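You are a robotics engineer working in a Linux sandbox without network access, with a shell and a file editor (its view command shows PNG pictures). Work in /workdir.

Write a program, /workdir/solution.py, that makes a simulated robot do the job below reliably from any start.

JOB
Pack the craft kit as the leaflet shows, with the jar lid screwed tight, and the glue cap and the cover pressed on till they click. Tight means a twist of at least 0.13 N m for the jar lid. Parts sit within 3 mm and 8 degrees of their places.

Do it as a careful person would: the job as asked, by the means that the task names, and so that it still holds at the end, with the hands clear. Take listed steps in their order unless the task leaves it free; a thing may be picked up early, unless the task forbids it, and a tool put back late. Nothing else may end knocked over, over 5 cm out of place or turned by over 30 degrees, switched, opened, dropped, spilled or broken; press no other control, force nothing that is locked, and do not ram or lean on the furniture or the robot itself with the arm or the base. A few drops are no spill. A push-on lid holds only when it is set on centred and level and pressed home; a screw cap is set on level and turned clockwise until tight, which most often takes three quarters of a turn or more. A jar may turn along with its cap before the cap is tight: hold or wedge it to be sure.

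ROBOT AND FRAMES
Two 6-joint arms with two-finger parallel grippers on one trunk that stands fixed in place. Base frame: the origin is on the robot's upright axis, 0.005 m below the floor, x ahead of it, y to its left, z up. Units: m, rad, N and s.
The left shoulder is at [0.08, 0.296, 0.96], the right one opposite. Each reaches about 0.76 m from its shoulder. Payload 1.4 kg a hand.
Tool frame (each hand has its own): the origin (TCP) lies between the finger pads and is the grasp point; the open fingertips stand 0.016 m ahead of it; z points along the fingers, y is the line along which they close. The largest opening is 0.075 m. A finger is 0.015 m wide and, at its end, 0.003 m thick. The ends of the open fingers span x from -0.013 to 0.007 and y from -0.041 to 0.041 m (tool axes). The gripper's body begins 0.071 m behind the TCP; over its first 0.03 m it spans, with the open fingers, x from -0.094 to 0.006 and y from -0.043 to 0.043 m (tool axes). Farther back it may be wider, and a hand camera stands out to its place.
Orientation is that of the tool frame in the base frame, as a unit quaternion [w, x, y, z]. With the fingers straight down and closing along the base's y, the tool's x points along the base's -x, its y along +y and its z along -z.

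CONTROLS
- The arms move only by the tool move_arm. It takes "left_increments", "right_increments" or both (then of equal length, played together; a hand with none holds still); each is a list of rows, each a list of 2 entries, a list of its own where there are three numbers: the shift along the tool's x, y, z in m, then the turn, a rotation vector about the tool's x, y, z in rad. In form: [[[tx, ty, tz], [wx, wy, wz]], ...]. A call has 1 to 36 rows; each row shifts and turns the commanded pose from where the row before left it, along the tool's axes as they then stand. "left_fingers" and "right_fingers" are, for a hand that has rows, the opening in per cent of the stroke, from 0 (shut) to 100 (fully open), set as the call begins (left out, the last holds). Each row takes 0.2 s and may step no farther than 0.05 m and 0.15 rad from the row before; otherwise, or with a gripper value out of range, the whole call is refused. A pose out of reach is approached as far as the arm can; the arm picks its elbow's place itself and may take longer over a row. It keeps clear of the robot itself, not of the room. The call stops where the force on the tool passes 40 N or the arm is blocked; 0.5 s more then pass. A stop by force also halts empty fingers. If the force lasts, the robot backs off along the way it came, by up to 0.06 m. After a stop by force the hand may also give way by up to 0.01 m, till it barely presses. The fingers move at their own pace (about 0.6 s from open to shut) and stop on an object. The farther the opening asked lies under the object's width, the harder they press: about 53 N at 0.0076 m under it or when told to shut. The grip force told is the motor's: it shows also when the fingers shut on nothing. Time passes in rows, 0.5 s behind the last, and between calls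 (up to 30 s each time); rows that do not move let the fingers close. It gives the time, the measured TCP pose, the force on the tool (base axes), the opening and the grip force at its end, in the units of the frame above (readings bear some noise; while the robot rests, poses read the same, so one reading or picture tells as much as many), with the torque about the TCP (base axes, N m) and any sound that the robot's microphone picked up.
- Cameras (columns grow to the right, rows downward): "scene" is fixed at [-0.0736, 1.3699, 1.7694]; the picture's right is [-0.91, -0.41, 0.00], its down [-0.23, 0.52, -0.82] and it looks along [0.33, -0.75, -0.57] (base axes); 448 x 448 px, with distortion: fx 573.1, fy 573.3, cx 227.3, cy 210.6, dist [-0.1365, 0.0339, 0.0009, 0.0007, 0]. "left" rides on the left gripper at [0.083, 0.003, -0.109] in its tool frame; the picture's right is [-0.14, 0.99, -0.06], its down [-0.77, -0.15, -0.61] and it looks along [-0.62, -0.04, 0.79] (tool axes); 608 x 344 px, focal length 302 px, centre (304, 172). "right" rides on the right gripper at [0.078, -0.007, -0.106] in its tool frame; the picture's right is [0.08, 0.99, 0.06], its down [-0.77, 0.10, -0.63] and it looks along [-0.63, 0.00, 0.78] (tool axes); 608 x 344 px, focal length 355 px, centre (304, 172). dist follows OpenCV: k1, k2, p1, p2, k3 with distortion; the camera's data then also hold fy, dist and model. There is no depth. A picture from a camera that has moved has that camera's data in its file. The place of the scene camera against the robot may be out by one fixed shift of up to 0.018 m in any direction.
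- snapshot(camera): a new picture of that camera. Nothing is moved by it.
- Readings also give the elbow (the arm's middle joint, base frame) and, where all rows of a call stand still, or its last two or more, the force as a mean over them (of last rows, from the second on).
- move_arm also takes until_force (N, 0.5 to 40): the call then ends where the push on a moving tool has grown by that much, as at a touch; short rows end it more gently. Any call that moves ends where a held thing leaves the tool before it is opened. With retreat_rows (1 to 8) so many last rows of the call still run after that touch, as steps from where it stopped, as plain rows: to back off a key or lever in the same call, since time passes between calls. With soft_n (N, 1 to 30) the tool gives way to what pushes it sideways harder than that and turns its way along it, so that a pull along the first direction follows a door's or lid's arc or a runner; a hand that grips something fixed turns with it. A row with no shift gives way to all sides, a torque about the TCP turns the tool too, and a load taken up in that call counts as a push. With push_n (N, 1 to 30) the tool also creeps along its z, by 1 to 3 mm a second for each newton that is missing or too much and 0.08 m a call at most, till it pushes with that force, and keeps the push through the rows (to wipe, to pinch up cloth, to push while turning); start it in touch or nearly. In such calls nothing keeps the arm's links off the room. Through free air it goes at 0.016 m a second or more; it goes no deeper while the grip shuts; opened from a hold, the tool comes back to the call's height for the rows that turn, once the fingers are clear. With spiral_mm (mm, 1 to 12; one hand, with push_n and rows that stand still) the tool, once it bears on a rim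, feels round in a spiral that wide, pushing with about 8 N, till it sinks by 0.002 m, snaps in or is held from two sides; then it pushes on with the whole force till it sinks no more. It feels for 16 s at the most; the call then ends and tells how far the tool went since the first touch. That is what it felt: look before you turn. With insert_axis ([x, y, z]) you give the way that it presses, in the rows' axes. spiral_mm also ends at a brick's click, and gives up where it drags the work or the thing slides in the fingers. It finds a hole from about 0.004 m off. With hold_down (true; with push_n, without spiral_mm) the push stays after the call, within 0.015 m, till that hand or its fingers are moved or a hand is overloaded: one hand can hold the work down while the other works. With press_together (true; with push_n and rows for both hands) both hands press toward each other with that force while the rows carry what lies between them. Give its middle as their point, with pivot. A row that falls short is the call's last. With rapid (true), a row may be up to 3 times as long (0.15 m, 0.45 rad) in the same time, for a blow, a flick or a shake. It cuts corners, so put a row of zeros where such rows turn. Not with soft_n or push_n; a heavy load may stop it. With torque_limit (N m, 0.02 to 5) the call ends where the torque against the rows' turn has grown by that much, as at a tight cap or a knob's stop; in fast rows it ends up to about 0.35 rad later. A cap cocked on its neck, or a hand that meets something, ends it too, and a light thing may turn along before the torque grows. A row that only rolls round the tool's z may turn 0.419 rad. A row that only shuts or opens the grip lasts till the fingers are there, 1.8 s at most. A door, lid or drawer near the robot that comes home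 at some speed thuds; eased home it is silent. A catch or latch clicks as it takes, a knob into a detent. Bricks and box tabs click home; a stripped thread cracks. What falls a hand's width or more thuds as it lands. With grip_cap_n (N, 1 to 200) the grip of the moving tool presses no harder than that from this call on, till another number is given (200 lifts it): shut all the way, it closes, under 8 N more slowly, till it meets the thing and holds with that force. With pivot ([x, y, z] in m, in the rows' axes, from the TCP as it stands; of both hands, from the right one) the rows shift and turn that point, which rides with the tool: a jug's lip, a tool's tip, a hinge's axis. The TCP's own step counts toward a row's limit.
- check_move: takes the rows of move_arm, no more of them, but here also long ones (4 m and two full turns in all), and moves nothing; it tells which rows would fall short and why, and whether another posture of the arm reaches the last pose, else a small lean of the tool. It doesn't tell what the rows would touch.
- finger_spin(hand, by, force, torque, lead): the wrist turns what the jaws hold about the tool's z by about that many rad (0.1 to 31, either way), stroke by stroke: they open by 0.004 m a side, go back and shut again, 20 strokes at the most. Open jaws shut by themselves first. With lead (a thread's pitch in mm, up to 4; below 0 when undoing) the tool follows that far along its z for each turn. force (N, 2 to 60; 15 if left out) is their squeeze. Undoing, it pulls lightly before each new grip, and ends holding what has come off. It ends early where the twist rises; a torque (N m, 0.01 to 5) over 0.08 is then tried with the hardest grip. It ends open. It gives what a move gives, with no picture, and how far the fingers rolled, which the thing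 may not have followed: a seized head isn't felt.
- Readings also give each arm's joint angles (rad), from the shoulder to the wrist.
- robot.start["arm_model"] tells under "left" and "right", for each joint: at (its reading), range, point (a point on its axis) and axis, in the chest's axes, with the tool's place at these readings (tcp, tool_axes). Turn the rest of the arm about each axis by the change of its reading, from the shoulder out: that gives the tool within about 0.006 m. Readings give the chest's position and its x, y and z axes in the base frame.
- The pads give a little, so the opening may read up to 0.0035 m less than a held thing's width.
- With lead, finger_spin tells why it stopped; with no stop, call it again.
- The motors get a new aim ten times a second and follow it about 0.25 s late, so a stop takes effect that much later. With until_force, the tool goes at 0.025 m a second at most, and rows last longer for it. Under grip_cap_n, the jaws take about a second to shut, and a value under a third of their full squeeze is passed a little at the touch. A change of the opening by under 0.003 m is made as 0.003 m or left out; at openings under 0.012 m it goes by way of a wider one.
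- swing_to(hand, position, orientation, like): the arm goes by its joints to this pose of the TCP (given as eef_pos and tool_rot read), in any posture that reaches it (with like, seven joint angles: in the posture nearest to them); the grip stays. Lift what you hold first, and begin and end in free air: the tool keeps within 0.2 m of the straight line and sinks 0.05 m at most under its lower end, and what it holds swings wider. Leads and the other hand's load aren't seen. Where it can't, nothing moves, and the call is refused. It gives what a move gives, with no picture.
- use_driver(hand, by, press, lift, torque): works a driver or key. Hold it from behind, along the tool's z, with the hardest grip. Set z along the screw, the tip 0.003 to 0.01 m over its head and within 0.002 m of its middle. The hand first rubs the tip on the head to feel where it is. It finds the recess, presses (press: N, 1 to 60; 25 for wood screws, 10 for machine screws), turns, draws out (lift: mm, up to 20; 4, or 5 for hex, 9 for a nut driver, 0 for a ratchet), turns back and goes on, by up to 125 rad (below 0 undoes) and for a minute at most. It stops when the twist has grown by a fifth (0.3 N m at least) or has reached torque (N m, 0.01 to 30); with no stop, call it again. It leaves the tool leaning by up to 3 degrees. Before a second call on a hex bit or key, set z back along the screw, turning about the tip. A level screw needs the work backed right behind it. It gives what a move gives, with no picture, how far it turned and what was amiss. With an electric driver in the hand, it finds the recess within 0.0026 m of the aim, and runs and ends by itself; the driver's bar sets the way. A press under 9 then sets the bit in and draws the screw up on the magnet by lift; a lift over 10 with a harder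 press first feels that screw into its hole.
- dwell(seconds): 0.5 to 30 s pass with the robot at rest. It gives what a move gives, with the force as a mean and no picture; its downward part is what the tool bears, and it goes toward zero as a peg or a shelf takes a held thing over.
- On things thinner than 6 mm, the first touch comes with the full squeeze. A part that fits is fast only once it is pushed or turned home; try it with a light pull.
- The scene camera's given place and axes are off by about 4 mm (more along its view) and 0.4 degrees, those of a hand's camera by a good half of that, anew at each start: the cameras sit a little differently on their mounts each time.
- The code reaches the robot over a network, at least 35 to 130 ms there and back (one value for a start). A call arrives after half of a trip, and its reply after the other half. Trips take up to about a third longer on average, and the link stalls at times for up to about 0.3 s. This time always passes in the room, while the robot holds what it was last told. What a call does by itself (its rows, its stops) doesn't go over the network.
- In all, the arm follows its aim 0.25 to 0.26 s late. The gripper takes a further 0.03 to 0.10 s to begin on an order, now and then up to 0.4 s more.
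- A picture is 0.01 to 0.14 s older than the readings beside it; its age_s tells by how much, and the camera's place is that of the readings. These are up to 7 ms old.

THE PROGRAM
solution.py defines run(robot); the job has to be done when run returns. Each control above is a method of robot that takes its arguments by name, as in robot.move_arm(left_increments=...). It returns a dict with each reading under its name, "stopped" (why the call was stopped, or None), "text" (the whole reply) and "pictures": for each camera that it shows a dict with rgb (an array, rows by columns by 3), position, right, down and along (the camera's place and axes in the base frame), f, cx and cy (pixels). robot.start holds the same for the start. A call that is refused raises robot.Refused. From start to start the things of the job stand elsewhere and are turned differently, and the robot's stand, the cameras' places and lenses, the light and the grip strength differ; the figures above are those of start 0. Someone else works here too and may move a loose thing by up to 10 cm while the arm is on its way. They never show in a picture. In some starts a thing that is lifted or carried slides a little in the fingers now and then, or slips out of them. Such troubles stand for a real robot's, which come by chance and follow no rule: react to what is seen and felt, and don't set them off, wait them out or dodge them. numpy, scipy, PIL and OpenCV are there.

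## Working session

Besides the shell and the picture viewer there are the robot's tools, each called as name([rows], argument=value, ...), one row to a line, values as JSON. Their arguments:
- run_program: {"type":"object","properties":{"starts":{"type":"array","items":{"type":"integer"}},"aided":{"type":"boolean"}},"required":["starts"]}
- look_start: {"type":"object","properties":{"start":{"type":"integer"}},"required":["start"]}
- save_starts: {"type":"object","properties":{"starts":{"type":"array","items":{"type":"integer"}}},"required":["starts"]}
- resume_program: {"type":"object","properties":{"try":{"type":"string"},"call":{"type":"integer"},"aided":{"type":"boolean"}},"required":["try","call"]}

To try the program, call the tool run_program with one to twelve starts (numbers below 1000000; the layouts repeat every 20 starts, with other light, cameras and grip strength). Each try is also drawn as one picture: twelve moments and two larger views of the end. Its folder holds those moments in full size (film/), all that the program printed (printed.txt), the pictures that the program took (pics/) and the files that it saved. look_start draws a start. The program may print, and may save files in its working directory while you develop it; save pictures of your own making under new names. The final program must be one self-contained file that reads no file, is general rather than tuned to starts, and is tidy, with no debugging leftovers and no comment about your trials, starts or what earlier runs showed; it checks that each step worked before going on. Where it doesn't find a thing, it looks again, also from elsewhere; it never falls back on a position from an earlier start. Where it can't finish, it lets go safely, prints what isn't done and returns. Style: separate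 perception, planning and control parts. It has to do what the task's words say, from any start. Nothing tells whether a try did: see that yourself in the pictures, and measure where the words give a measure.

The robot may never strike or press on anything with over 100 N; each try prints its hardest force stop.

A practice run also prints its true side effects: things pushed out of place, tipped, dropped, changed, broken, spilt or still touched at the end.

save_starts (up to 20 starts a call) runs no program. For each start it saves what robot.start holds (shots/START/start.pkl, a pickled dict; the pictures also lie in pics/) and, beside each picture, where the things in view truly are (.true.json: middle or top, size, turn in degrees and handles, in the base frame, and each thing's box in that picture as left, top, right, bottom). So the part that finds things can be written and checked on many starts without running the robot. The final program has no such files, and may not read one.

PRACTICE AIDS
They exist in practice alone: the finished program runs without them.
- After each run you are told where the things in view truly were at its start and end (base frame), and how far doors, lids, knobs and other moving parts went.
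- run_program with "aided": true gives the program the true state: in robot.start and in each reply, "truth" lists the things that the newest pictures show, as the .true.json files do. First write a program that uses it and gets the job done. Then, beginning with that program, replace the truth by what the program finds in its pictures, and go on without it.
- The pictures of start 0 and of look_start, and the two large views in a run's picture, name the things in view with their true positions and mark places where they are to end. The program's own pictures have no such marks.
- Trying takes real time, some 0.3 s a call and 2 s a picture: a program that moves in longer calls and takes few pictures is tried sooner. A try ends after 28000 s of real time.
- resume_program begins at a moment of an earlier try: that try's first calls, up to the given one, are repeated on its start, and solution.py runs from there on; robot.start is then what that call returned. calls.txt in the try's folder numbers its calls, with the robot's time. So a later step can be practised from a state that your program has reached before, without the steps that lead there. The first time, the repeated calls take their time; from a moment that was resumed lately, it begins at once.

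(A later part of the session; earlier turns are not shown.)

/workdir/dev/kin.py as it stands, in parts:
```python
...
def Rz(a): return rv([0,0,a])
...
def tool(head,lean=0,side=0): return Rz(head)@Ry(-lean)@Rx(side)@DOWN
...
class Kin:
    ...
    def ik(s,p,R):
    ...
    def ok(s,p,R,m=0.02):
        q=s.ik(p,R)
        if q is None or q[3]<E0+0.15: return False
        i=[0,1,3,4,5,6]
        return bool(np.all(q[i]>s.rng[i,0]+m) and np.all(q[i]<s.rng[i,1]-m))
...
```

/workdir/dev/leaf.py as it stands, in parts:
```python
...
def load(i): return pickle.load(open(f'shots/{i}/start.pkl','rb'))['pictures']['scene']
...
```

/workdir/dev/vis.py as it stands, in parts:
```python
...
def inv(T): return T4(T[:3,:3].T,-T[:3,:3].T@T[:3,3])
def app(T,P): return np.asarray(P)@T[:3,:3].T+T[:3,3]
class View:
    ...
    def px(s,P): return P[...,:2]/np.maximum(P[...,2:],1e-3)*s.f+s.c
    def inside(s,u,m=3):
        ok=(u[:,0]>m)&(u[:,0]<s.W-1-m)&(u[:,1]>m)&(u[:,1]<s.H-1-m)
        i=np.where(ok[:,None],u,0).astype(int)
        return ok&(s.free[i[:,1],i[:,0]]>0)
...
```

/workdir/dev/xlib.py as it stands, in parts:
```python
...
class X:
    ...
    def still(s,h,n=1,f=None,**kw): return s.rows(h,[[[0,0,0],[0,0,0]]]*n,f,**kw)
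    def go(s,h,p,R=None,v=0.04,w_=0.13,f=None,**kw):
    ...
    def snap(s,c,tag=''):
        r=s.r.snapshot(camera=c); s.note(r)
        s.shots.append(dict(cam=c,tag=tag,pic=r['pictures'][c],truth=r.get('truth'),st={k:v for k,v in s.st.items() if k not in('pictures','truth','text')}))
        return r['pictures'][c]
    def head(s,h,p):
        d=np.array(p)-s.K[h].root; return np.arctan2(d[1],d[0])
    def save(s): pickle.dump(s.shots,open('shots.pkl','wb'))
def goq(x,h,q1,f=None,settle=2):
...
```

View /workdir/v/a.png

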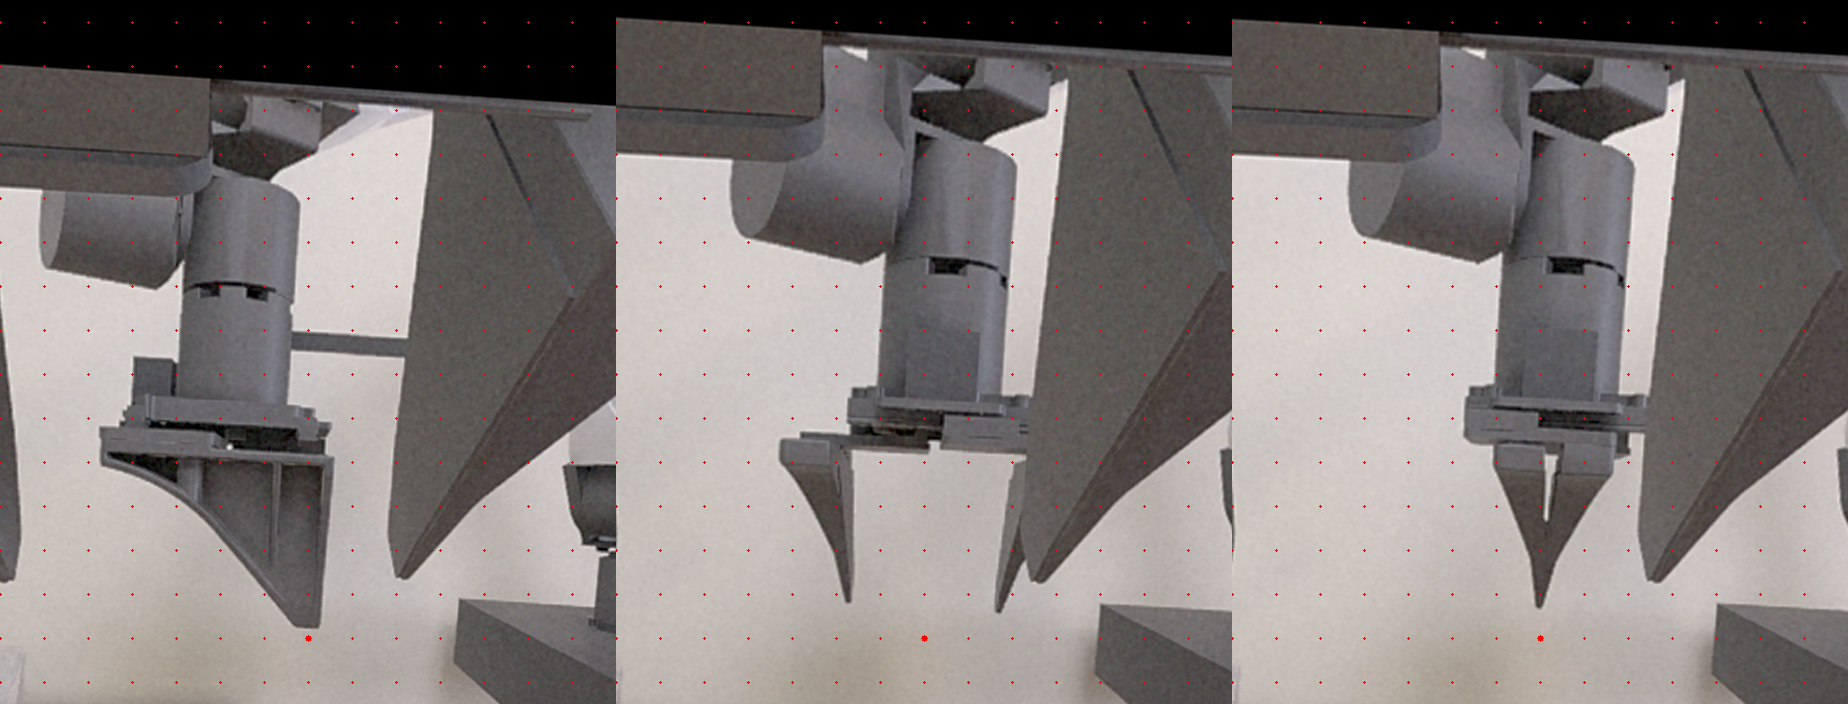

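```bash
cd /workdir; cat > solution.py <<'E'
import sys; sys.path.insert(0,'/workdir/dev')
from xlib import *
def run(robot):
    x=X(robot,True); rng=np.random.default_rng(int(robot.start['pictures']['left']['f']*10))
    def conf(h,yaw,r,z,lean,roll):
        K=x.K[h]; yaw*=K.sg; roll*=K.sg
        R=tool(yaw,lean)@Rz(roll); w=K.root+Rz(yaw)@[r,0,0]; p=w+0.24*R[:,2]+0.044*R[:,0]; p[2]=z
        assert K.ok(p,R),(h,yaw,r,z,lean,roll)
        return K.ik(p,R)
    try:
        for c in ('scene','left','right'):
            x.shots.append(dict(cam=c,tag='start',pic=robot.start['pictures'][c],truth=robot.start['truth'],st={k:v for k,v in robot.start.items() if k not in('pictures','truth','text')}))
        for h in('left','right'): goq(x,h,conf(h,0.25,0.2,1.02,0.15,0),f=100)
        x.snap('scene','parked')
        for h in('left','right'):
            x.snap(h,'park')
            for a in [(0.25,0.27,0.99,0,-1.5),(0.25,0.27,0.99,0,0),(0.25,0.27,0.99,0,1.5),(0.8,0.33,0.98,0,1.2),(0.8,0.3,0.99,0,-0.7),(0.6,0.42,0.96,0.1,0.3),(0.25,0.42,0.96,0.1,0.6)]:
                goq(x,h,conf(h,*a),f=4); x.snap(h,'survey')
            b=x.c('kit base'); z0=x.T['kit base']['foot_top_z'][0]; K=x.K[h]
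            n=0
            for k in range(5000):
                R=tool(x.head(h,b)+rng.uniform(-0.7,0.7),rng.uniform(-0.2,0.7))@Rz(rng.uniform(-1.9,1.9)); a=rng.uniform(0.33,0.5)
                p=b-R@(np.array([0.08,0,-0.107])+rng.uniform(0.2,0.36)*np.array([-np.sin(a),rng.uniform(-.3,.3),np.cos(a)]))
                cam=p+R@[0.1,0,-0.11]
                if not K.ok(p,R,0.08) or min(p[2],cam[2])<z0+0.15 or p[0]>b[0]+0.05 or cam[0]<0.23: continue
                q=K.ik(p,R)
                if q[0]<0.22 or q[3]<0.7 or abs(p[1])>0.28: continue
                goq(x,h,q,f=int(rng.choice([20,50,100]))); x.snap(h,'base'); n+=1
                if n==5: break
            for n,t in list(x.T.items()):
                c=x.c(n)
                if 'ball' in n or n in('kit base','leaflet') or (c[1]>0)!=(h=='left') or c[1]<-0.3 or c[0]<0.3 or c[1]>0.45: continue
                d=np.linalg.norm((c-K.root)[:2]); lean=np.clip((d-0.42)*3.5,0,0.8)
                if d>0.6: continue
                R=tool(x.head(h,c),lean); top=t['foot_top_z'][1]; hi=np.array([c[0],c[1],z0+0.15])
                if not K.ok(hi,R): continue
                goq(x,h,K.ik(hi,R),f=80,settle=0)
                cam=c+R@[0.1,0,-0.11]
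                if n=='kit cover' or np.linalg.norm((cam-x.c('kit cover'))[:2])<0.18 or np.linalg.norm((c-x.c('kit cover'))[:2])<0.2: x.still(h,2); x.snap(h,n); continue
                if x.go(h,[c[0],c[1],max(top+0.03,z0+0.05+lean*0.02)],R): x.still(h); x.snap(h,n)
                x.go(h,hi,R)
            goq(x,h,conf(h,0.25,0.2,1.02,0.15,0))
        x.snap('scene','end')
    finally: x.save()
E
```

```text
(no output)
```

run_program(starts=[100,101,102,103,104,105,106,107,118,119], aided=true)

```text
start 100: the program ran to its end; ended at 151 s after 100 calls; force stops 0; side effects: none; picture: runs/010_start100/film.png
truly, at the start (base frame, m): kit base middle [0.588, 0.074, 0.764], turned -92.0 degrees; chalk pastel middle [0.464, 0.04, 0.752], turned -100.0 degrees; chalk pastel middle [0.415, -0.121, 0.752], turned 105.0 degrees; chalk pastel middle [0.414, 0.426, 0.752], turned 3.0 degrees; chalk pastel middle [0.472, 0.243, 0.752], turned -157.0 degrees; glue bottle middle [0.67, 0.228, 0.773], turned 165.0 degrees; glitter jar middle [0.417, 0.175, 0.765], turned -108.0 degrees; yarn spool middle [0.345, 0.202, 0.765], turned -150.0 degrees; sticker roll middle [0.47, -0.014, 0.754], turned 114.0 degrees; stamp block middle [0.578, 0.331, 0.758], turned -127.0 degrees; bottle cap middle [0.363, -0.214, 0.754], turned -15.0 degrees; jar lid middle [0.78, -0.135, 0.75], turned 38.0 degrees; kit cover middle [0.546, -0.215, 0.793], turned -65.0 degrees
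truly, at the end (base frame, m): kit base middle [0.588, 0.074, 0.764], turned -92.0 degrees; chalk pastel middle [0.464, 0.04, 0.752], turned -100.0 degrees; chalk pastel middle [0.415, -0.121, 0.752], turned 105.0 degrees; chalk pastel middle [0.414, 0.426, 0.752], turned 3.0 degrees; chalk pastel middle [0.472, 0.243, 0.752], turned -157.0 degrees; glue bottle middle [0.67, 0.228, 0.773], turned 165.0 degrees; glitter jar middle [0.417, 0.175, 0.765], turned -108.0 degrees; yarn spool middle [0.345, 0.202, 0.765], turned -150.0 degrees; sticker roll middle [0.47, -0.014, 0.754], turned 114.0 degrees; stamp block middle [0.578, 0.331, 0.758], turned -127.0 degrees; bottle cap middle [0.363, -0.214, 0.754], turned -15.0 degrees; jar lid middle [0.78, -0.135, 0.75], turned 38.0 degrees; kit cover middle [0.546, -0.215, 0.793], turned -65.0 degrees

start 101: the program ran to its end; ended at 162 s after 109 calls; force stops 0; side effects: none; picture: runs/010_start101/film.png
truly, at the start (base frame, m): kit base middle [0.67, 0.086, 0.75], turned 104.0 degrees; chalk pastel middle [0.457, 0.024, 0.737], turned -156.0 degrees; chalk pastel middle [0.414, -0.068, 0.737], turned -64.0 degrees; chalk pastel middle [0.431, 0.273, 0.737], turned 19.0 degrees; chalk pastel middle [0.641, 0.495, 0.737], turned 26.0 degrees; glue bottle middle [0.596, 0.356, 0.759], turned -99.0 degrees; glitter jar middle [0.58, 0.266, 0.751], turned 36.0 degrees; yarn spool middle [0.401, 0.384, 0.75], turned -160.0 degrees; sticker roll middle [0.504, 0.316, 0.74], turned 36.0 degrees; stamp block middle [0.457, 0.208, 0.743], turned 38.0 degrees; bottle cap middle [0.442, 0.106, 0.74], turned -85.0 degrees; jar lid middle [0.383, -0.127, 0.736], turned -29.0 degrees; kit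 cover middle [0.582, -0.214, 0.778], turned 106.0 degrees
truly, at the end (base frame, m): kit base middle [0.67, 0.086, 0.75], turned 104.0 degrees; chalk pastel middle [0.457, 0.024, 0.737], turned -156.0 degrees; chalk pastel middle [0.414, -0.068, 0.737], turned -64.0 degrees; chalk pastel middle [0.431, 0.273, 0.737], turned 19.0 degrees; chalk pastel middle [0.641, 0.495, 0.737], turned 26.0 degrees; glue bottle middle [0.596, 0.356, 0.759], turned -99.0 degrees; glitter jar middle [0.58, 0.266, 0.751], turned 36.0 degrees; yarn spool middle [0.401, 0.384, 0.75], turned -160.0 degrees; sticker roll middle [0.504, 0.316, 0.74], turned 36.0 degrees; stamp block middle [0.457, 0.208, 0.743], turned 38.0 degrees; bottle cap middle [0.442, 0.106, 0.74], turned -85.0 degrees; jar lid middle [0.383, -0.127, 0.736], turned -29.0 degrees; kit cover middle [0.582, -0.214, 0.778], turned 106.0 degrees

start 102: the program ran to its end; ended at 146 s after 96 calls; force stops 0; side effects: none; picture: runs/010_start102/film.png
truly, at the start (base frame, m): kit base middle [0.583, -0.236, 0.753], turned -96.0 degrees; chalk pastel middle [0.593, 0.182, 0.741], turned 132.0 degrees; chalk pastel middle [0.376, -0.089, 0.741], turned 176.0 degrees; chalk pastel middle [0.589, 0.271, 0.741], turned -14.0 degrees; chalk pastel middle [0.503, -0.015, 0.741], turned -39.0 degrees; glue bottle middle [0.431, -0.175, 0.762], turned -92.0 degrees; glitter jar middle [0.491, 0.155, 0.754], turned 180.0 degrees; yarn spool middle [0.392, -0.269, 0.754], turned 132.0 degrees; sticker roll middle [0.714, -0.361, 0.743], turned -72.0 degrees; stamp block middle [0.472, 0.047, 0.746], turned 129.0 degrees; bottle cap middle [0.68, -0.081, 0.743], turned 85.0 degrees;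 jar lid middle [0.415, -0.388, 0.739], turned 176.0 degrees; kit cover middle [0.477, -0.506, 0.782], turned -12.0 degrees; venus ball middle [0.533, 0.451, 0.759], turned -104.0 degrees; neptune ball middle [0.509, 0.583, 0.762], turned -127.0 degrees; saturn ball middle [0.594, 0.457, 0.763], turned -97.0 degrees
truly, at the end (base frame, m): kit base middle [0.583, -0.236, 0.753], turned -96.0 degrees; chalk pastel middle [0.593, 0.182, 0.741], turned 132.0 degrees; chalk pastel middle [0.376, -0.089, 0.741], turned 176.0 degrees; chalk pastel middle [0.589, 0.271, 0.741], turned -14.0 degrees; chalk pastel middle [0.503, -0.015, 0.741], turned -39.0 degrees; glue bottle middle [0.431, -0.175, 0.762], turned -92.0 degrees; glitter jar middle [0.491, 0.155, 0.754], turned 180.0 degrees; yarn spool middle [0.392, -0.269, 0.754], turned 132.0 degrees; sticker roll middle [0.714, -0.361, 0.743], turned -72.0 degrees; stamp block middle [0.392, 0.071, 0.746], turned 132.0 degrees; bottle cap middle [0.68, -0.081, 0.743], turned 85.0 degrees; jar lid middle [0.415, -0.388, 0.739], turned 176.0 degrees; kit cover middle [0.477, -0.506, 0.782], turned -12.0 degrees; venus ball middle [0.533, 0.451, 0.759], turned -104.0 degrees

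start 103: the program ran to its end; ended at 159 s after 106 calls; force stops 0; side effects: none; picture: runs/010_start103/film.png
truly, at the start (base frame, m): kit base middle [0.554, -0.046, 0.751], turned -105.0 degrees; chalk pastel middle [0.544, 0.186, 0.738], turned -51.0 degrees; chalk pastel middle [0.772, 0.232, 0.738], turned 174.0 degrees; chalk pastel middle [0.36, 0.039, 0.738], turned 139.0 degrees; chalk pastel middle [0.415, -0.063, 0.738], turned 1.0 degrees; glue bottle middle [0.466, 0.218, 0.76], turned 70.0 degrees; glitter jar middle [0.389, 0.314, 0.752], turned -26.0 degrees; yarn spool middle [0.455, 0.042, 0.751], turned -99.0 degrees; sticker roll middle [0.384, 0.173, 0.741], turned -115.0 degrees; stamp block middle [0.602, 0.125, 0.744], turned -82.0 degrees; bottle cap middle [0.413, -0.215, 0.741], turned 177.0 degrees; jar lid middle [0.572, 0.293, 0.736], turned 102.0 degrees; kit cover middle [0.548, -0.411, 0.779], turned -13.0 degrees; venus ball middle [0.492, 0.563, 0.757], turned -109.0 degrees; neptune ball middle [0.468, 0.659, 0.759], turned -66.0 degrees; saturn ball middle [0.553, 0.554, 0.761], turned -93.0 degrees
truly, at the end (base frame, m): kit base middle [0.554, -0.046, 0.751], turned -105.0 degrees; chalk pastel middle [0.544, 0.186, 0.738], turned -51.0 degrees; chalk pastel middle [0.772, 0.232, 0.738], turned 174.0 degrees; chalk pastel middle [0.36, 0.039, 0.738], turned 139.0 degrees; chalk pastel middle [0.415, -0.063, 0.738], turned 1.0 degrees; glue bottle middle [0.466, 0.218, 0.76], turned 70.0 degrees; glitter jar middle [0.389, 0.314, 0.752], turned -26.0 degrees; yarn spool middle [0.455, 0.042, 0.751], turned -99.0 degrees; sticker roll middle [0.384, 0.173, 0.741], turned -115.0 degrees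; stamp block middle [0.602, 0.125, 0.744], turned -82.0 degrees; bottle cap middle [0.413, -0.215, 0.741], turned 177.0 degrees; jar lid middle [0.572, 0.293, 0.736], turned 102.0 degrees; kit cover middle [0.548, -0.411, 0.779], turned -13.0 degrees

start 104: the program ran to its end; ended at 150 s after 102 calls; force stops 0; side effects: none; picture: runs/010_start104/film.png
truly, at the start (base frame, m): kit base middle [0.612, 0.111, 0.765], turned 10.0 degrees; chalk pastel middle [0.658, 0.359, 0.753], turned -168.0 degrees; chalk pastel middle [0.521, 0.261, 0.753], turned 99.0 degrees; chalk pastel middle [0.431, 0.079, 0.753], turned -91.0 degrees; chalk pastel middle [0.395, 0.152, 0.753], turned 123.0 degrees; glue bottle middle [0.597, 0.229, 0.774], turned -161.0 degrees; glitter jar middle [0.436, 0.26, 0.766], turned -138.0 degrees; yarn spool middle [0.56, -0.446, 0.766], turned -168.0 degrees; sticker roll middle [0.414, -0.141, 0.755], turned 144.0 degrees; stamp block middle [0.465, 0.362, 0.759], turned -171.0 degrees; bottle cap middle [0.446, 0.181, 0.755], turned -48.0 degrees; jar lid middle [0.512, -0.159, 0.751], turned 85.0 degrees; kit cover middle [0.631, -0.258, 0.794], turned -62.0 degrees; saturn ball middle [0.537, 0.561, 0.775], turned -88.0 degrees
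truly, at the end (base frame, m): kit base middle [0.612, 0.111, 0.765], turned 10.0 degrees; chalk pastel middle [0.658, 0.359, 0.753], turned -168.0 degrees; chalk pastel middle [0.521, 0.261, 0.753], turned 99.0 degrees; chalk pastel middle [0.431, 0.079, 0.753], turned -91.0 degrees; chalk pastel middle [0.395, 0.152, 0.753], turned 123.0 degrees; glue bottle middle [0.597, 0.229, 0.774], turned -161.0 degrees; glitter jar middle [0.436, 0.26, 0.766], turned -138.0 degrees; yarn spool middle [0.56, -0.446, 0.766], turned -168.0 degrees; sticker roll middle [0.414, -0.141, 0.755], turned 144.0 degrees; stamp block middle [0.465, 0.362, 0.759], turned -171.0 degrees; bottle cap middle [0.446, 0.181, 0.755], turned -48.0 degrees; jar lid middle [0.512, -0.159, 0.751], turned 85.0 degrees; kit cover middle [0.631, -0.258, 0.794], turned -62.0 degrees

start 105: the program ran to its end; ended at 145 s after 99 calls; force stops 0; side effects: none; picture: runs/010_start105/film.png
truly, at the start (base frame, m): kit base middle [0.503, -0.013, 0.752], turned -167.0 degrees; chalk pastel middle [0.327, 0.002, 0.74], turned 116.0 degrees; chalk pastel middle [0.429, -0.195, 0.74], turned -124.0 degrees; chalk pastel middle [0.343, 0.072, 0.74], turned -122.0 degrees; chalk pastel middle [0.299, 0.201, 0.74], turned 121.0 degrees; glue bottle middle [0.387, 0.363, 0.761], turned 113.0 degrees; glitter jar middle [0.646, -0.13, 0.753], turned 131.0 degrees; yarn spool middle [0.627, 0.141, 0.752], turned 134.0 degrees; sticker roll middle [0.533, 0.372, 0.742], turned -45.0 degrees; stamp block middle [0.422, 0.1, 0.745], turned 132.0 degrees; bottle cap middle [0.531, -0.225, 0.742], turned -46.0 degrees; jar lid middle [0.497, -0.134, 0.738], turned -4.0 degrees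; kit cover middle [0.602, -0.323, 0.781], turned -137.0 degrees
truly, at the end (base frame, m): kit base middle [0.503, -0.013, 0.752], turned -167.0 degrees; chalk pastel middle [0.327, 0.002, 0.74], turned 116.0 degrees; chalk pastel middle [0.429, -0.195, 0.74], turned -124.0 degrees; chalk pastel middle [0.343, 0.072, 0.74], turned -122.0 degrees; chalk pastel middle [0.299, 0.201, 0.74], turned 121.0 degrees; glue bottle middle [0.387, 0.363, 0.761], turned 113.0 degrees; glitter jar middle [0.646, -0.13, 0.753], turned 131.0 degrees; yarn spool middle [0.627, 0.141, 0.752], turned 134.0 degrees; sticker roll middle [0.533, 0.372, 0.742], turned -45.0 degrees; stamp block middle [0.422, 0.1, 0.745], turned 132.0 degrees; bottle cap middle [0.531, -0.225, 0.742], turned -46.0 degrees; jar lid middle [0.497, -0.134, 0.738], turned -4.0 degrees; kit cover middle [0.602, -0.323, 0.781], turned -137.0 degrees

start 106: the program ran to its end; ended at 154 s after 102 calls; force stops 0; side effects: none; picture: runs/010_start106/film.png
truly, at the start (base frame, m): kit base middle [0.497, 0.026, 0.767], turned -136.0 degrees; chalk pastel middle [0.522, 0.196, 0.755], turned 6.0 degrees; chalk pastel middle [0.388, 0.413, 0.755], turned -123.0 degrees; chalk pastel middle [0.361, 0.239, 0.755], turned 172.0 degrees; chalk pastel middle [0.287, -0.067, 0.755], turned -83.0 degrees; glue bottle middle [0.362, -0.269, 0.776], turned 129.0 degrees; glitter jar middle [0.347, 0.14, 0.768], turned -109.0 degrees; yarn spool middle [0.608, 0.163, 0.768], turned 56.0 degrees; sticker roll middle [0.406, -0.213, 0.757], turned -19.0 degrees; stamp block middle [0.591, 0.311, 0.761], turned -56.0 degrees; bottle cap middle [0.46, 0.188, 0.757], turned -178.0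 degrees; jar lid middle [0.267, 0.385, 0.753], turned 83.0 degrees; kit cover middle [0.564, -0.295, 0.795], turned 141.0 degrees
truly, at the end (base frame, m): kit base middle [0.497, 0.026, 0.767], turned -136.0 degrees; chalk pastel middle [0.522, 0.196, 0.755], turned 6.0 degrees; chalk pastel middle [0.388, 0.413, 0.755], turned -123.0 degrees; chalk pastel middle [0.361, 0.239, 0.755], turned 172.0 degrees; chalk pastel middle [0.287, -0.067, 0.755], turned -83.0 degrees; glue bottle middle [0.362, -0.269, 0.776], turned 129.0 degrees; glitter jar middle [0.347, 0.14, 0.768], turned -109.0 degrees; yarn spool middle [0.608, 0.163, 0.768], turned 56.0 degrees; sticker roll middle [0.406, -0.213, 0.757], turned -19.0 degrees; stamp block middle [0.591, 0.311, 0.761], turned -56.0 degrees; bottle cap middle [0.46, 0.188, 0.757], turned -178.0 degrees; jar lid middle [0.267, 0.385, 0.753], turned 83.0 degrees; kit cover middle [0.564, -0.295, 0.795], turned 141.0 degrees

start 107: the program ran to its end; ended at 136 s after 91 calls; force stops 0; side effects: none; picture: runs/010_start107/film.png
truly, at the start (base frame, m): kit base middle [0.481, 0.108, 0.753], turned 118.0 degrees; chalk pastel middle [0.421, 0.299, 0.741], turned 169.0 degrees; chalk pastel middle [0.624, 0.021, 0.741], turned -36.0 degrees; chalk pastel middle [0.233, 0.213, 0.741], turned -49.0 degrees; chalk pastel middle [0.33, 0.29, 0.741], turned 49.0 degrees; glue bottle middle [0.404, -0.096, 0.763], turned -102.0 degrees; glitter jar middle [0.303, 0.053, 0.754], turned -116.0 degrees; yarn spool middle [0.291, 0.179, 0.754], turned -110.0 degrees; sticker roll middle [0.544, 0.351, 0.743], turned -66.0 degrees; stamp block middle [0.558, 0.255, 0.747], turned -150.0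 degrees; bottle cap middle [0.534, -0.111, 0.743], turned -7.0 degrees; jar lid middle [0.654, -0.097, 0.739], turned -171.0 degrees; kit cover middle [0.767, -0.322, 0.783], turned 121.0 degrees; jupiter ball middle [0.242, 0.531, 0.768], turned -21.0 degrees; neptune ball middle [0.049, 0.506, 0.761], turned -46.0 degrees
truly, at the end (base frame, m): kit base middle [0.481, 0.108, 0.753], turned 118.0 degrees; chalk pastel middle [0.369, 0.231, 0.741], turned 169.0 degrees; chalk pastel middle [0.624, 0.021, 0.741], turned -36.0 degrees; chalk pastel middle [0.233, 0.213, 0.741], turned -49.0 degrees; chalk pastel middle [0.33, 0.29, 0.741], turned 49.0 degrees; glue bottle middle [0.404, -0.096, 0.763], turned -102.0 degrees; glitter jar middle [0.303, 0.053, 0.754], turned -116.0 degrees; yarn spool middle [0.291, 0.179, 0.754], turned -110.0 degrees; sticker roll middle [0.544, 0.351, 0.743], turned -66.0 degrees; stamp block middle [0.558, 0.255, 0.747], turned -150.0 degrees; bottle cap middle [0.534, -0.111, 0.743], turned -7.0 degrees; jar lid middle [0.654, -0.097, 0.739], turned -171.0 degrees; kit cover middle [0.767, -0.322, 0.783], turned 121.0 degrees; jupiter ball middle [0.242, 0.531, 0.768], turned -21.0 degrees; mercury ball middle [0.137, 0.531, 0.757], turned -20.0 degrees; earth ball middle [0.175, 0.576, 0.76], turned -51.0 degrees
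883] err [-1.   2.5 -4. ] [ 0.4  0.1 -0.1] [0.7, -0.2, -1.7] head pan, tilt: [0.075, 1.052]
goq left [-0.1   0.87  0.    0.95  1.08  1.57  0.  ] head pan, tilt: [0.075, 1.052]
go left [0.544 0.351 0.788] err [ 1.  -1.   0.9] [-0.  -0.2 -0. ] [-0.1, 1.1, 1.2] head pan, tilt: [0.075, 1.052]
go left [0.544 0.351 0.883] err [ 1.1 -1.3 -3.2] [-0.   0.1 -0.1] [-0.6, 0.4, -1.1] head pan, tilt: [0.075, 1.052]
goq left [0.09 0.88 0.   0.94 1.04 1.57 0.  ] head pan, tilt: [0.075, 1.052]
go left [0.558 0.255 0.79 ] err [1.6 0.8 1.8] [ 0.  -0.4 -0. ] [4.2, -0.8, -0.4] head pan, tilt: [0.075, 1.052]
go left [0.558 0.255 0.883] err [0.4 0.6 0.4] [-0.  -0.1 -0.3] [-7.1, 0.3, -1.0] head pan, tilt: [0.075, 1.052]
goq left [ 0.25 -0.26  0.    1.87  1.38  1.57  0.  ] head pan, tilt: [0.075, 1.052]
goq right [ 0.25 -0.01  0.    1.79  1.36  1.57 -1.5 ] head pan, tilt: [0.075, 1.052]
goq right [ 0.25 -0.01  0.    1.79  1.36  1.57 -0.  ] head pan, tilt: [0.075, 1.052]
goq right [ 0.25 -0.01  0.    1.79  1.36  1.57  1.5 ] head pan, tilt: [0.075, 1.052]
goq right [0.8  0.22 0.   1.58 1.34 1.57 1.2 ] head pan, tilt: [0.075, 1.052]
goq right [ 0.8   0.11  0.    1.67  1.36  1.57 -0.7 ] head pan, tilt: [0.075, 1.052]
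goq right [0.6  0.6  0.   1.11 1.33 1.57 0.3 ] head pan, tilt: [0.075, 1.052]
goq right [0.25 0.6  0.   1.11 1.33 1.57 0.6 ] head pan, tilt: [0.075, 1.052]
goq right [ 0.87  0.6   0.    1.43  0.66  1.78 -1.1 ] head pan, tilt: [0.075, 1.052]
goq right [ 0.67  0.68  0.    1.45  0.43  1.29 -1.93] head pan, tilt: [0.075, 1.052]
goq right [ 0.72  0.86  0.    0.94  1.    1.51 -1.58] head pan, tilt: [0.075, 1.052]
goq right [0.88 0.79 0.   0.9  1.08 1.59 0.64] head pan, tilt: [0.075, 1.052]
goq right [0.66 0.51 0.   1.3  1.12 1.46 1.29] head pan, tilt: [0.075, 1.052]
goq right [ 0.54  0.72  0.    1.23  1.19  1.57 -0.  ] head pan, tilt: [0.075, 1.052]
go right [ 0.404 -0.096  0.822] err [0.8 0.7 1.5] [ 0.2  0.3 -0.2] [0.8, 0.4, 1.3] head pan, tilt: [0.075, 1.052]
go right [ 0.404 -0.096  0.883] err [-0.9 -0.1 -3.7] [-0.1 -0.   0.2] [1.9, 2.2, -1.0] head pan, tilt: [0.075, 1.052]
goq right [ 0.38  0.89  0.    0.92  1.01  1.57 -0.  ] head pan, tilt: [0.075, 1.052]
go right [ 0.534 -0.111  0.789] err [ 0.2 -2.1  0.2] [ 0.1 -0.2  0.1] [-0.2, 0.4, 0.3] head pan, tilt: [0.075, 1.052]
go right [ 0.534 -0.111  0.883] err [ 1.1  0.3 -7.2] [-0.   0.1  0.2] [-1.5, -1.7, -1.6] head pan, tilt: [0.075, 1.052]
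goq right [ 0.25 -0.26  0.    1.87  1.38  1.57  0.  ] head pan, tilt: [0.075, 1.052]

start 118: the program ran to its end; ended at 135 s after 86 calls; force stops 0; side effects: none; picture: runs/010_start118/film.png
truly, at the start (base frame, m): kit base middle [0.495, 0.14, 0.764], turned -37.0 degrees; chalk pastel middle [0.691, 0.133, 0.752], turned 119.0 degrees; chalk pastel middle [0.515, -0.231, 0.752], turned -118.0 degrees; chalk pastel middle [0.71, 0.017, 0.752], turned 36.0 degrees; chalk pastel middle [0.546, -0.111, 0.752], turned -164.0 degrees; glue bottle middle [0.352, 0.333, 0.774], turned -147.0 degrees; glitter jar middle [0.401, 0.057, 0.765], turned -148.0 degrees; yarn spool middle [0.456, -0.136, 0.765], turned -21.0 degrees; sticker roll middle [0.276, 0.159, 0.754], turned -147.0 degrees; stamp block middle [0.386, -0.032, 0.758], turned -8.0 degrees; jar lid middle [0.18, 0.225, 0.75], turned -131.0 degrees; kit cover middle [0.747, -0.151, 0.794], turned -171.0 degrees
truly, at the end (base frame, m): kit base middle [0.495, 0.14, 0.764], turned -37.0 degrees; chalk pastel middle [0.691, 0.133, 0.752], turned 119.0 degrees; chalk pastel middle [0.515, -0.231, 0.752], turned -118.0 degrees; chalk pastel middle [0.71, 0.017, 0.752], turned 36.0 degrees; chalk pastel middle [0.546, -0.111, 0.752], turned -164.0 degrees; glue bottle middle [0.352, 0.333, 0.774], turned -147.0 degrees; glitter jar middle [0.401, 0.057, 0.765], turned -148.0 degrees; yarn spool middle [0.456, -0.136, 0.765], turned -21.0 degrees; sticker roll middle [0.276, 0.159, 0.754], turned -147.0 degrees; stamp block middle [0.386, -0.032, 0.758], turned -8.0 degrees; jar lid middle [0.18, 0.225, 0.75], turned -131.0 degrees; kit cover middle [0.747, -0.151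, 0.794], turned -171.0 degrees

start 119: the program ran to its end; ended at 150 s after 99 calls; force stops 0; side effects: none; picture: runs/010_start119/film.png
truly, at the start (base frame, m): kit base middle [0.441, 0.102, 0.765], turned -70.0 degrees; chalk pastel middle [0.368, 0.263, 0.752], turned 29.0 degrees; chalk pastel middle [0.416, 0.511, 0.752], turned -107.0 degrees; chalk pastel middle [0.303, -0.129, 0.752], turned -38.0 degrees; chalk pastel middle [0.469, 0.26, 0.752], turned 100.0 degrees; glue bottle middle [0.314, 0.391, 0.774], turned -76.0 degrees; glitter jar middle [0.307, 0.25, 0.766], turned 115.0 degrees; yarn spool middle [0.582, 0.01, 0.765], turned 80.0 degrees; sticker roll middle [0.3, 0.12, 0.754], turned 131.0 degrees; stamp block middle [0.328, -0.333, 0.758], turned -83.0 degrees; bottle cap middle [0.242, 0.428, 0.754], turned -82.0 degrees; jar lid middle [0.441, 0.362, 0.75], turned 143.0 degrees; kit cover middle [0.52, -0.209, 0.794], turned 79.0 degrees; jupiter ball middle [0.511, 0.69, 0.779], turned -73.0 degrees
truly, at the end (base frame, m): kit base middle [0.441, 0.102, 0.765], turned -70.0 degrees; chalk pastel middle [0.368, 0.263, 0.752], turned 29.0 degrees; chalk pastel middle [0.416, 0.511, 0.752], turned -107.0 degrees; chalk pastel middle [0.303, -0.129, 0.752], turned -38.0 degrees; chalk pastel middle [0.469, 0.26, 0.752], turned 100.0 degrees; yarn spool middle [0.582, 0.01, 0.765], turned 80.0 degrees; sticker roll middle [0.3, 0.12, 0.754], turned 131.0 degrees; stamp block middle [0.328, -0.333, 0.758], turned -83.0 degrees; bottle cap middle [0.242, 0.428, 0.754], turned -82.0 degrees; jar lid middle [0.441, 0.362, 0.75], turned 143.0 degrees; kit cover middle [0.52, -0.209, 0.794], turned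 79.0 degrees
```

```bash
cd /workdir
cat > dev/ortho.py <<'E'
import pickle,sys
sys.path.insert(0,'dev')
from vis import *
out=[]
for r in (100,101,102,103,104,105,106,107,118,119):
    S=pickle.load(open(f'runs/010_start{r}/shots.pkl','rb'))
    z0=S[0]['truth'][0]['foot_top_z'][0]
    y,x=np.meshgrid(np.arange(0.8,-0.85,-0.003),np.arange(1.1,0.05,-0.003)); P=np.stack([x,y,x*0+z0],-1)
    best=np.full(x.shape,9.);im=np.zeros(P.shape,np.uint8)
    for s in S:
        if s['tag']!='survey': continue
        v=View(s['pic'],s['st'],s['cam']);C=app(inv(v.T),P);u=v.px(C);ok=v.inside(u.reshape(-1,2)).reshape(x.shape)
        d=np.linalg.norm(C,axis=2);m=ok&(d<best);best[m]=d[m]
        u=u.astype(np.float32);im[m]=cv2.remap(v.rgb[:,:,::-1].copy(),u[...,0],u[...,1],1)[m]
    for yy in(-.3,.3):
        c=(int((0.8-yy)/0.003),int((1.1-0.06)/0.003));cv2.circle(im,c,int(.5/.003),(0,0,255));cv2.circle(im,c,3,(0,0,255))
    cv2.putText(im,str(r),(5,20),0,0.6,(0,0,255),2)
    out.append(im)
cv2.imwrite('v/a.png',np.vstack([np.hstack(out[i:i+3]) for i in (1,4,7)]))
E
python3 dev/ortho.py
```

```text
(no output)
```

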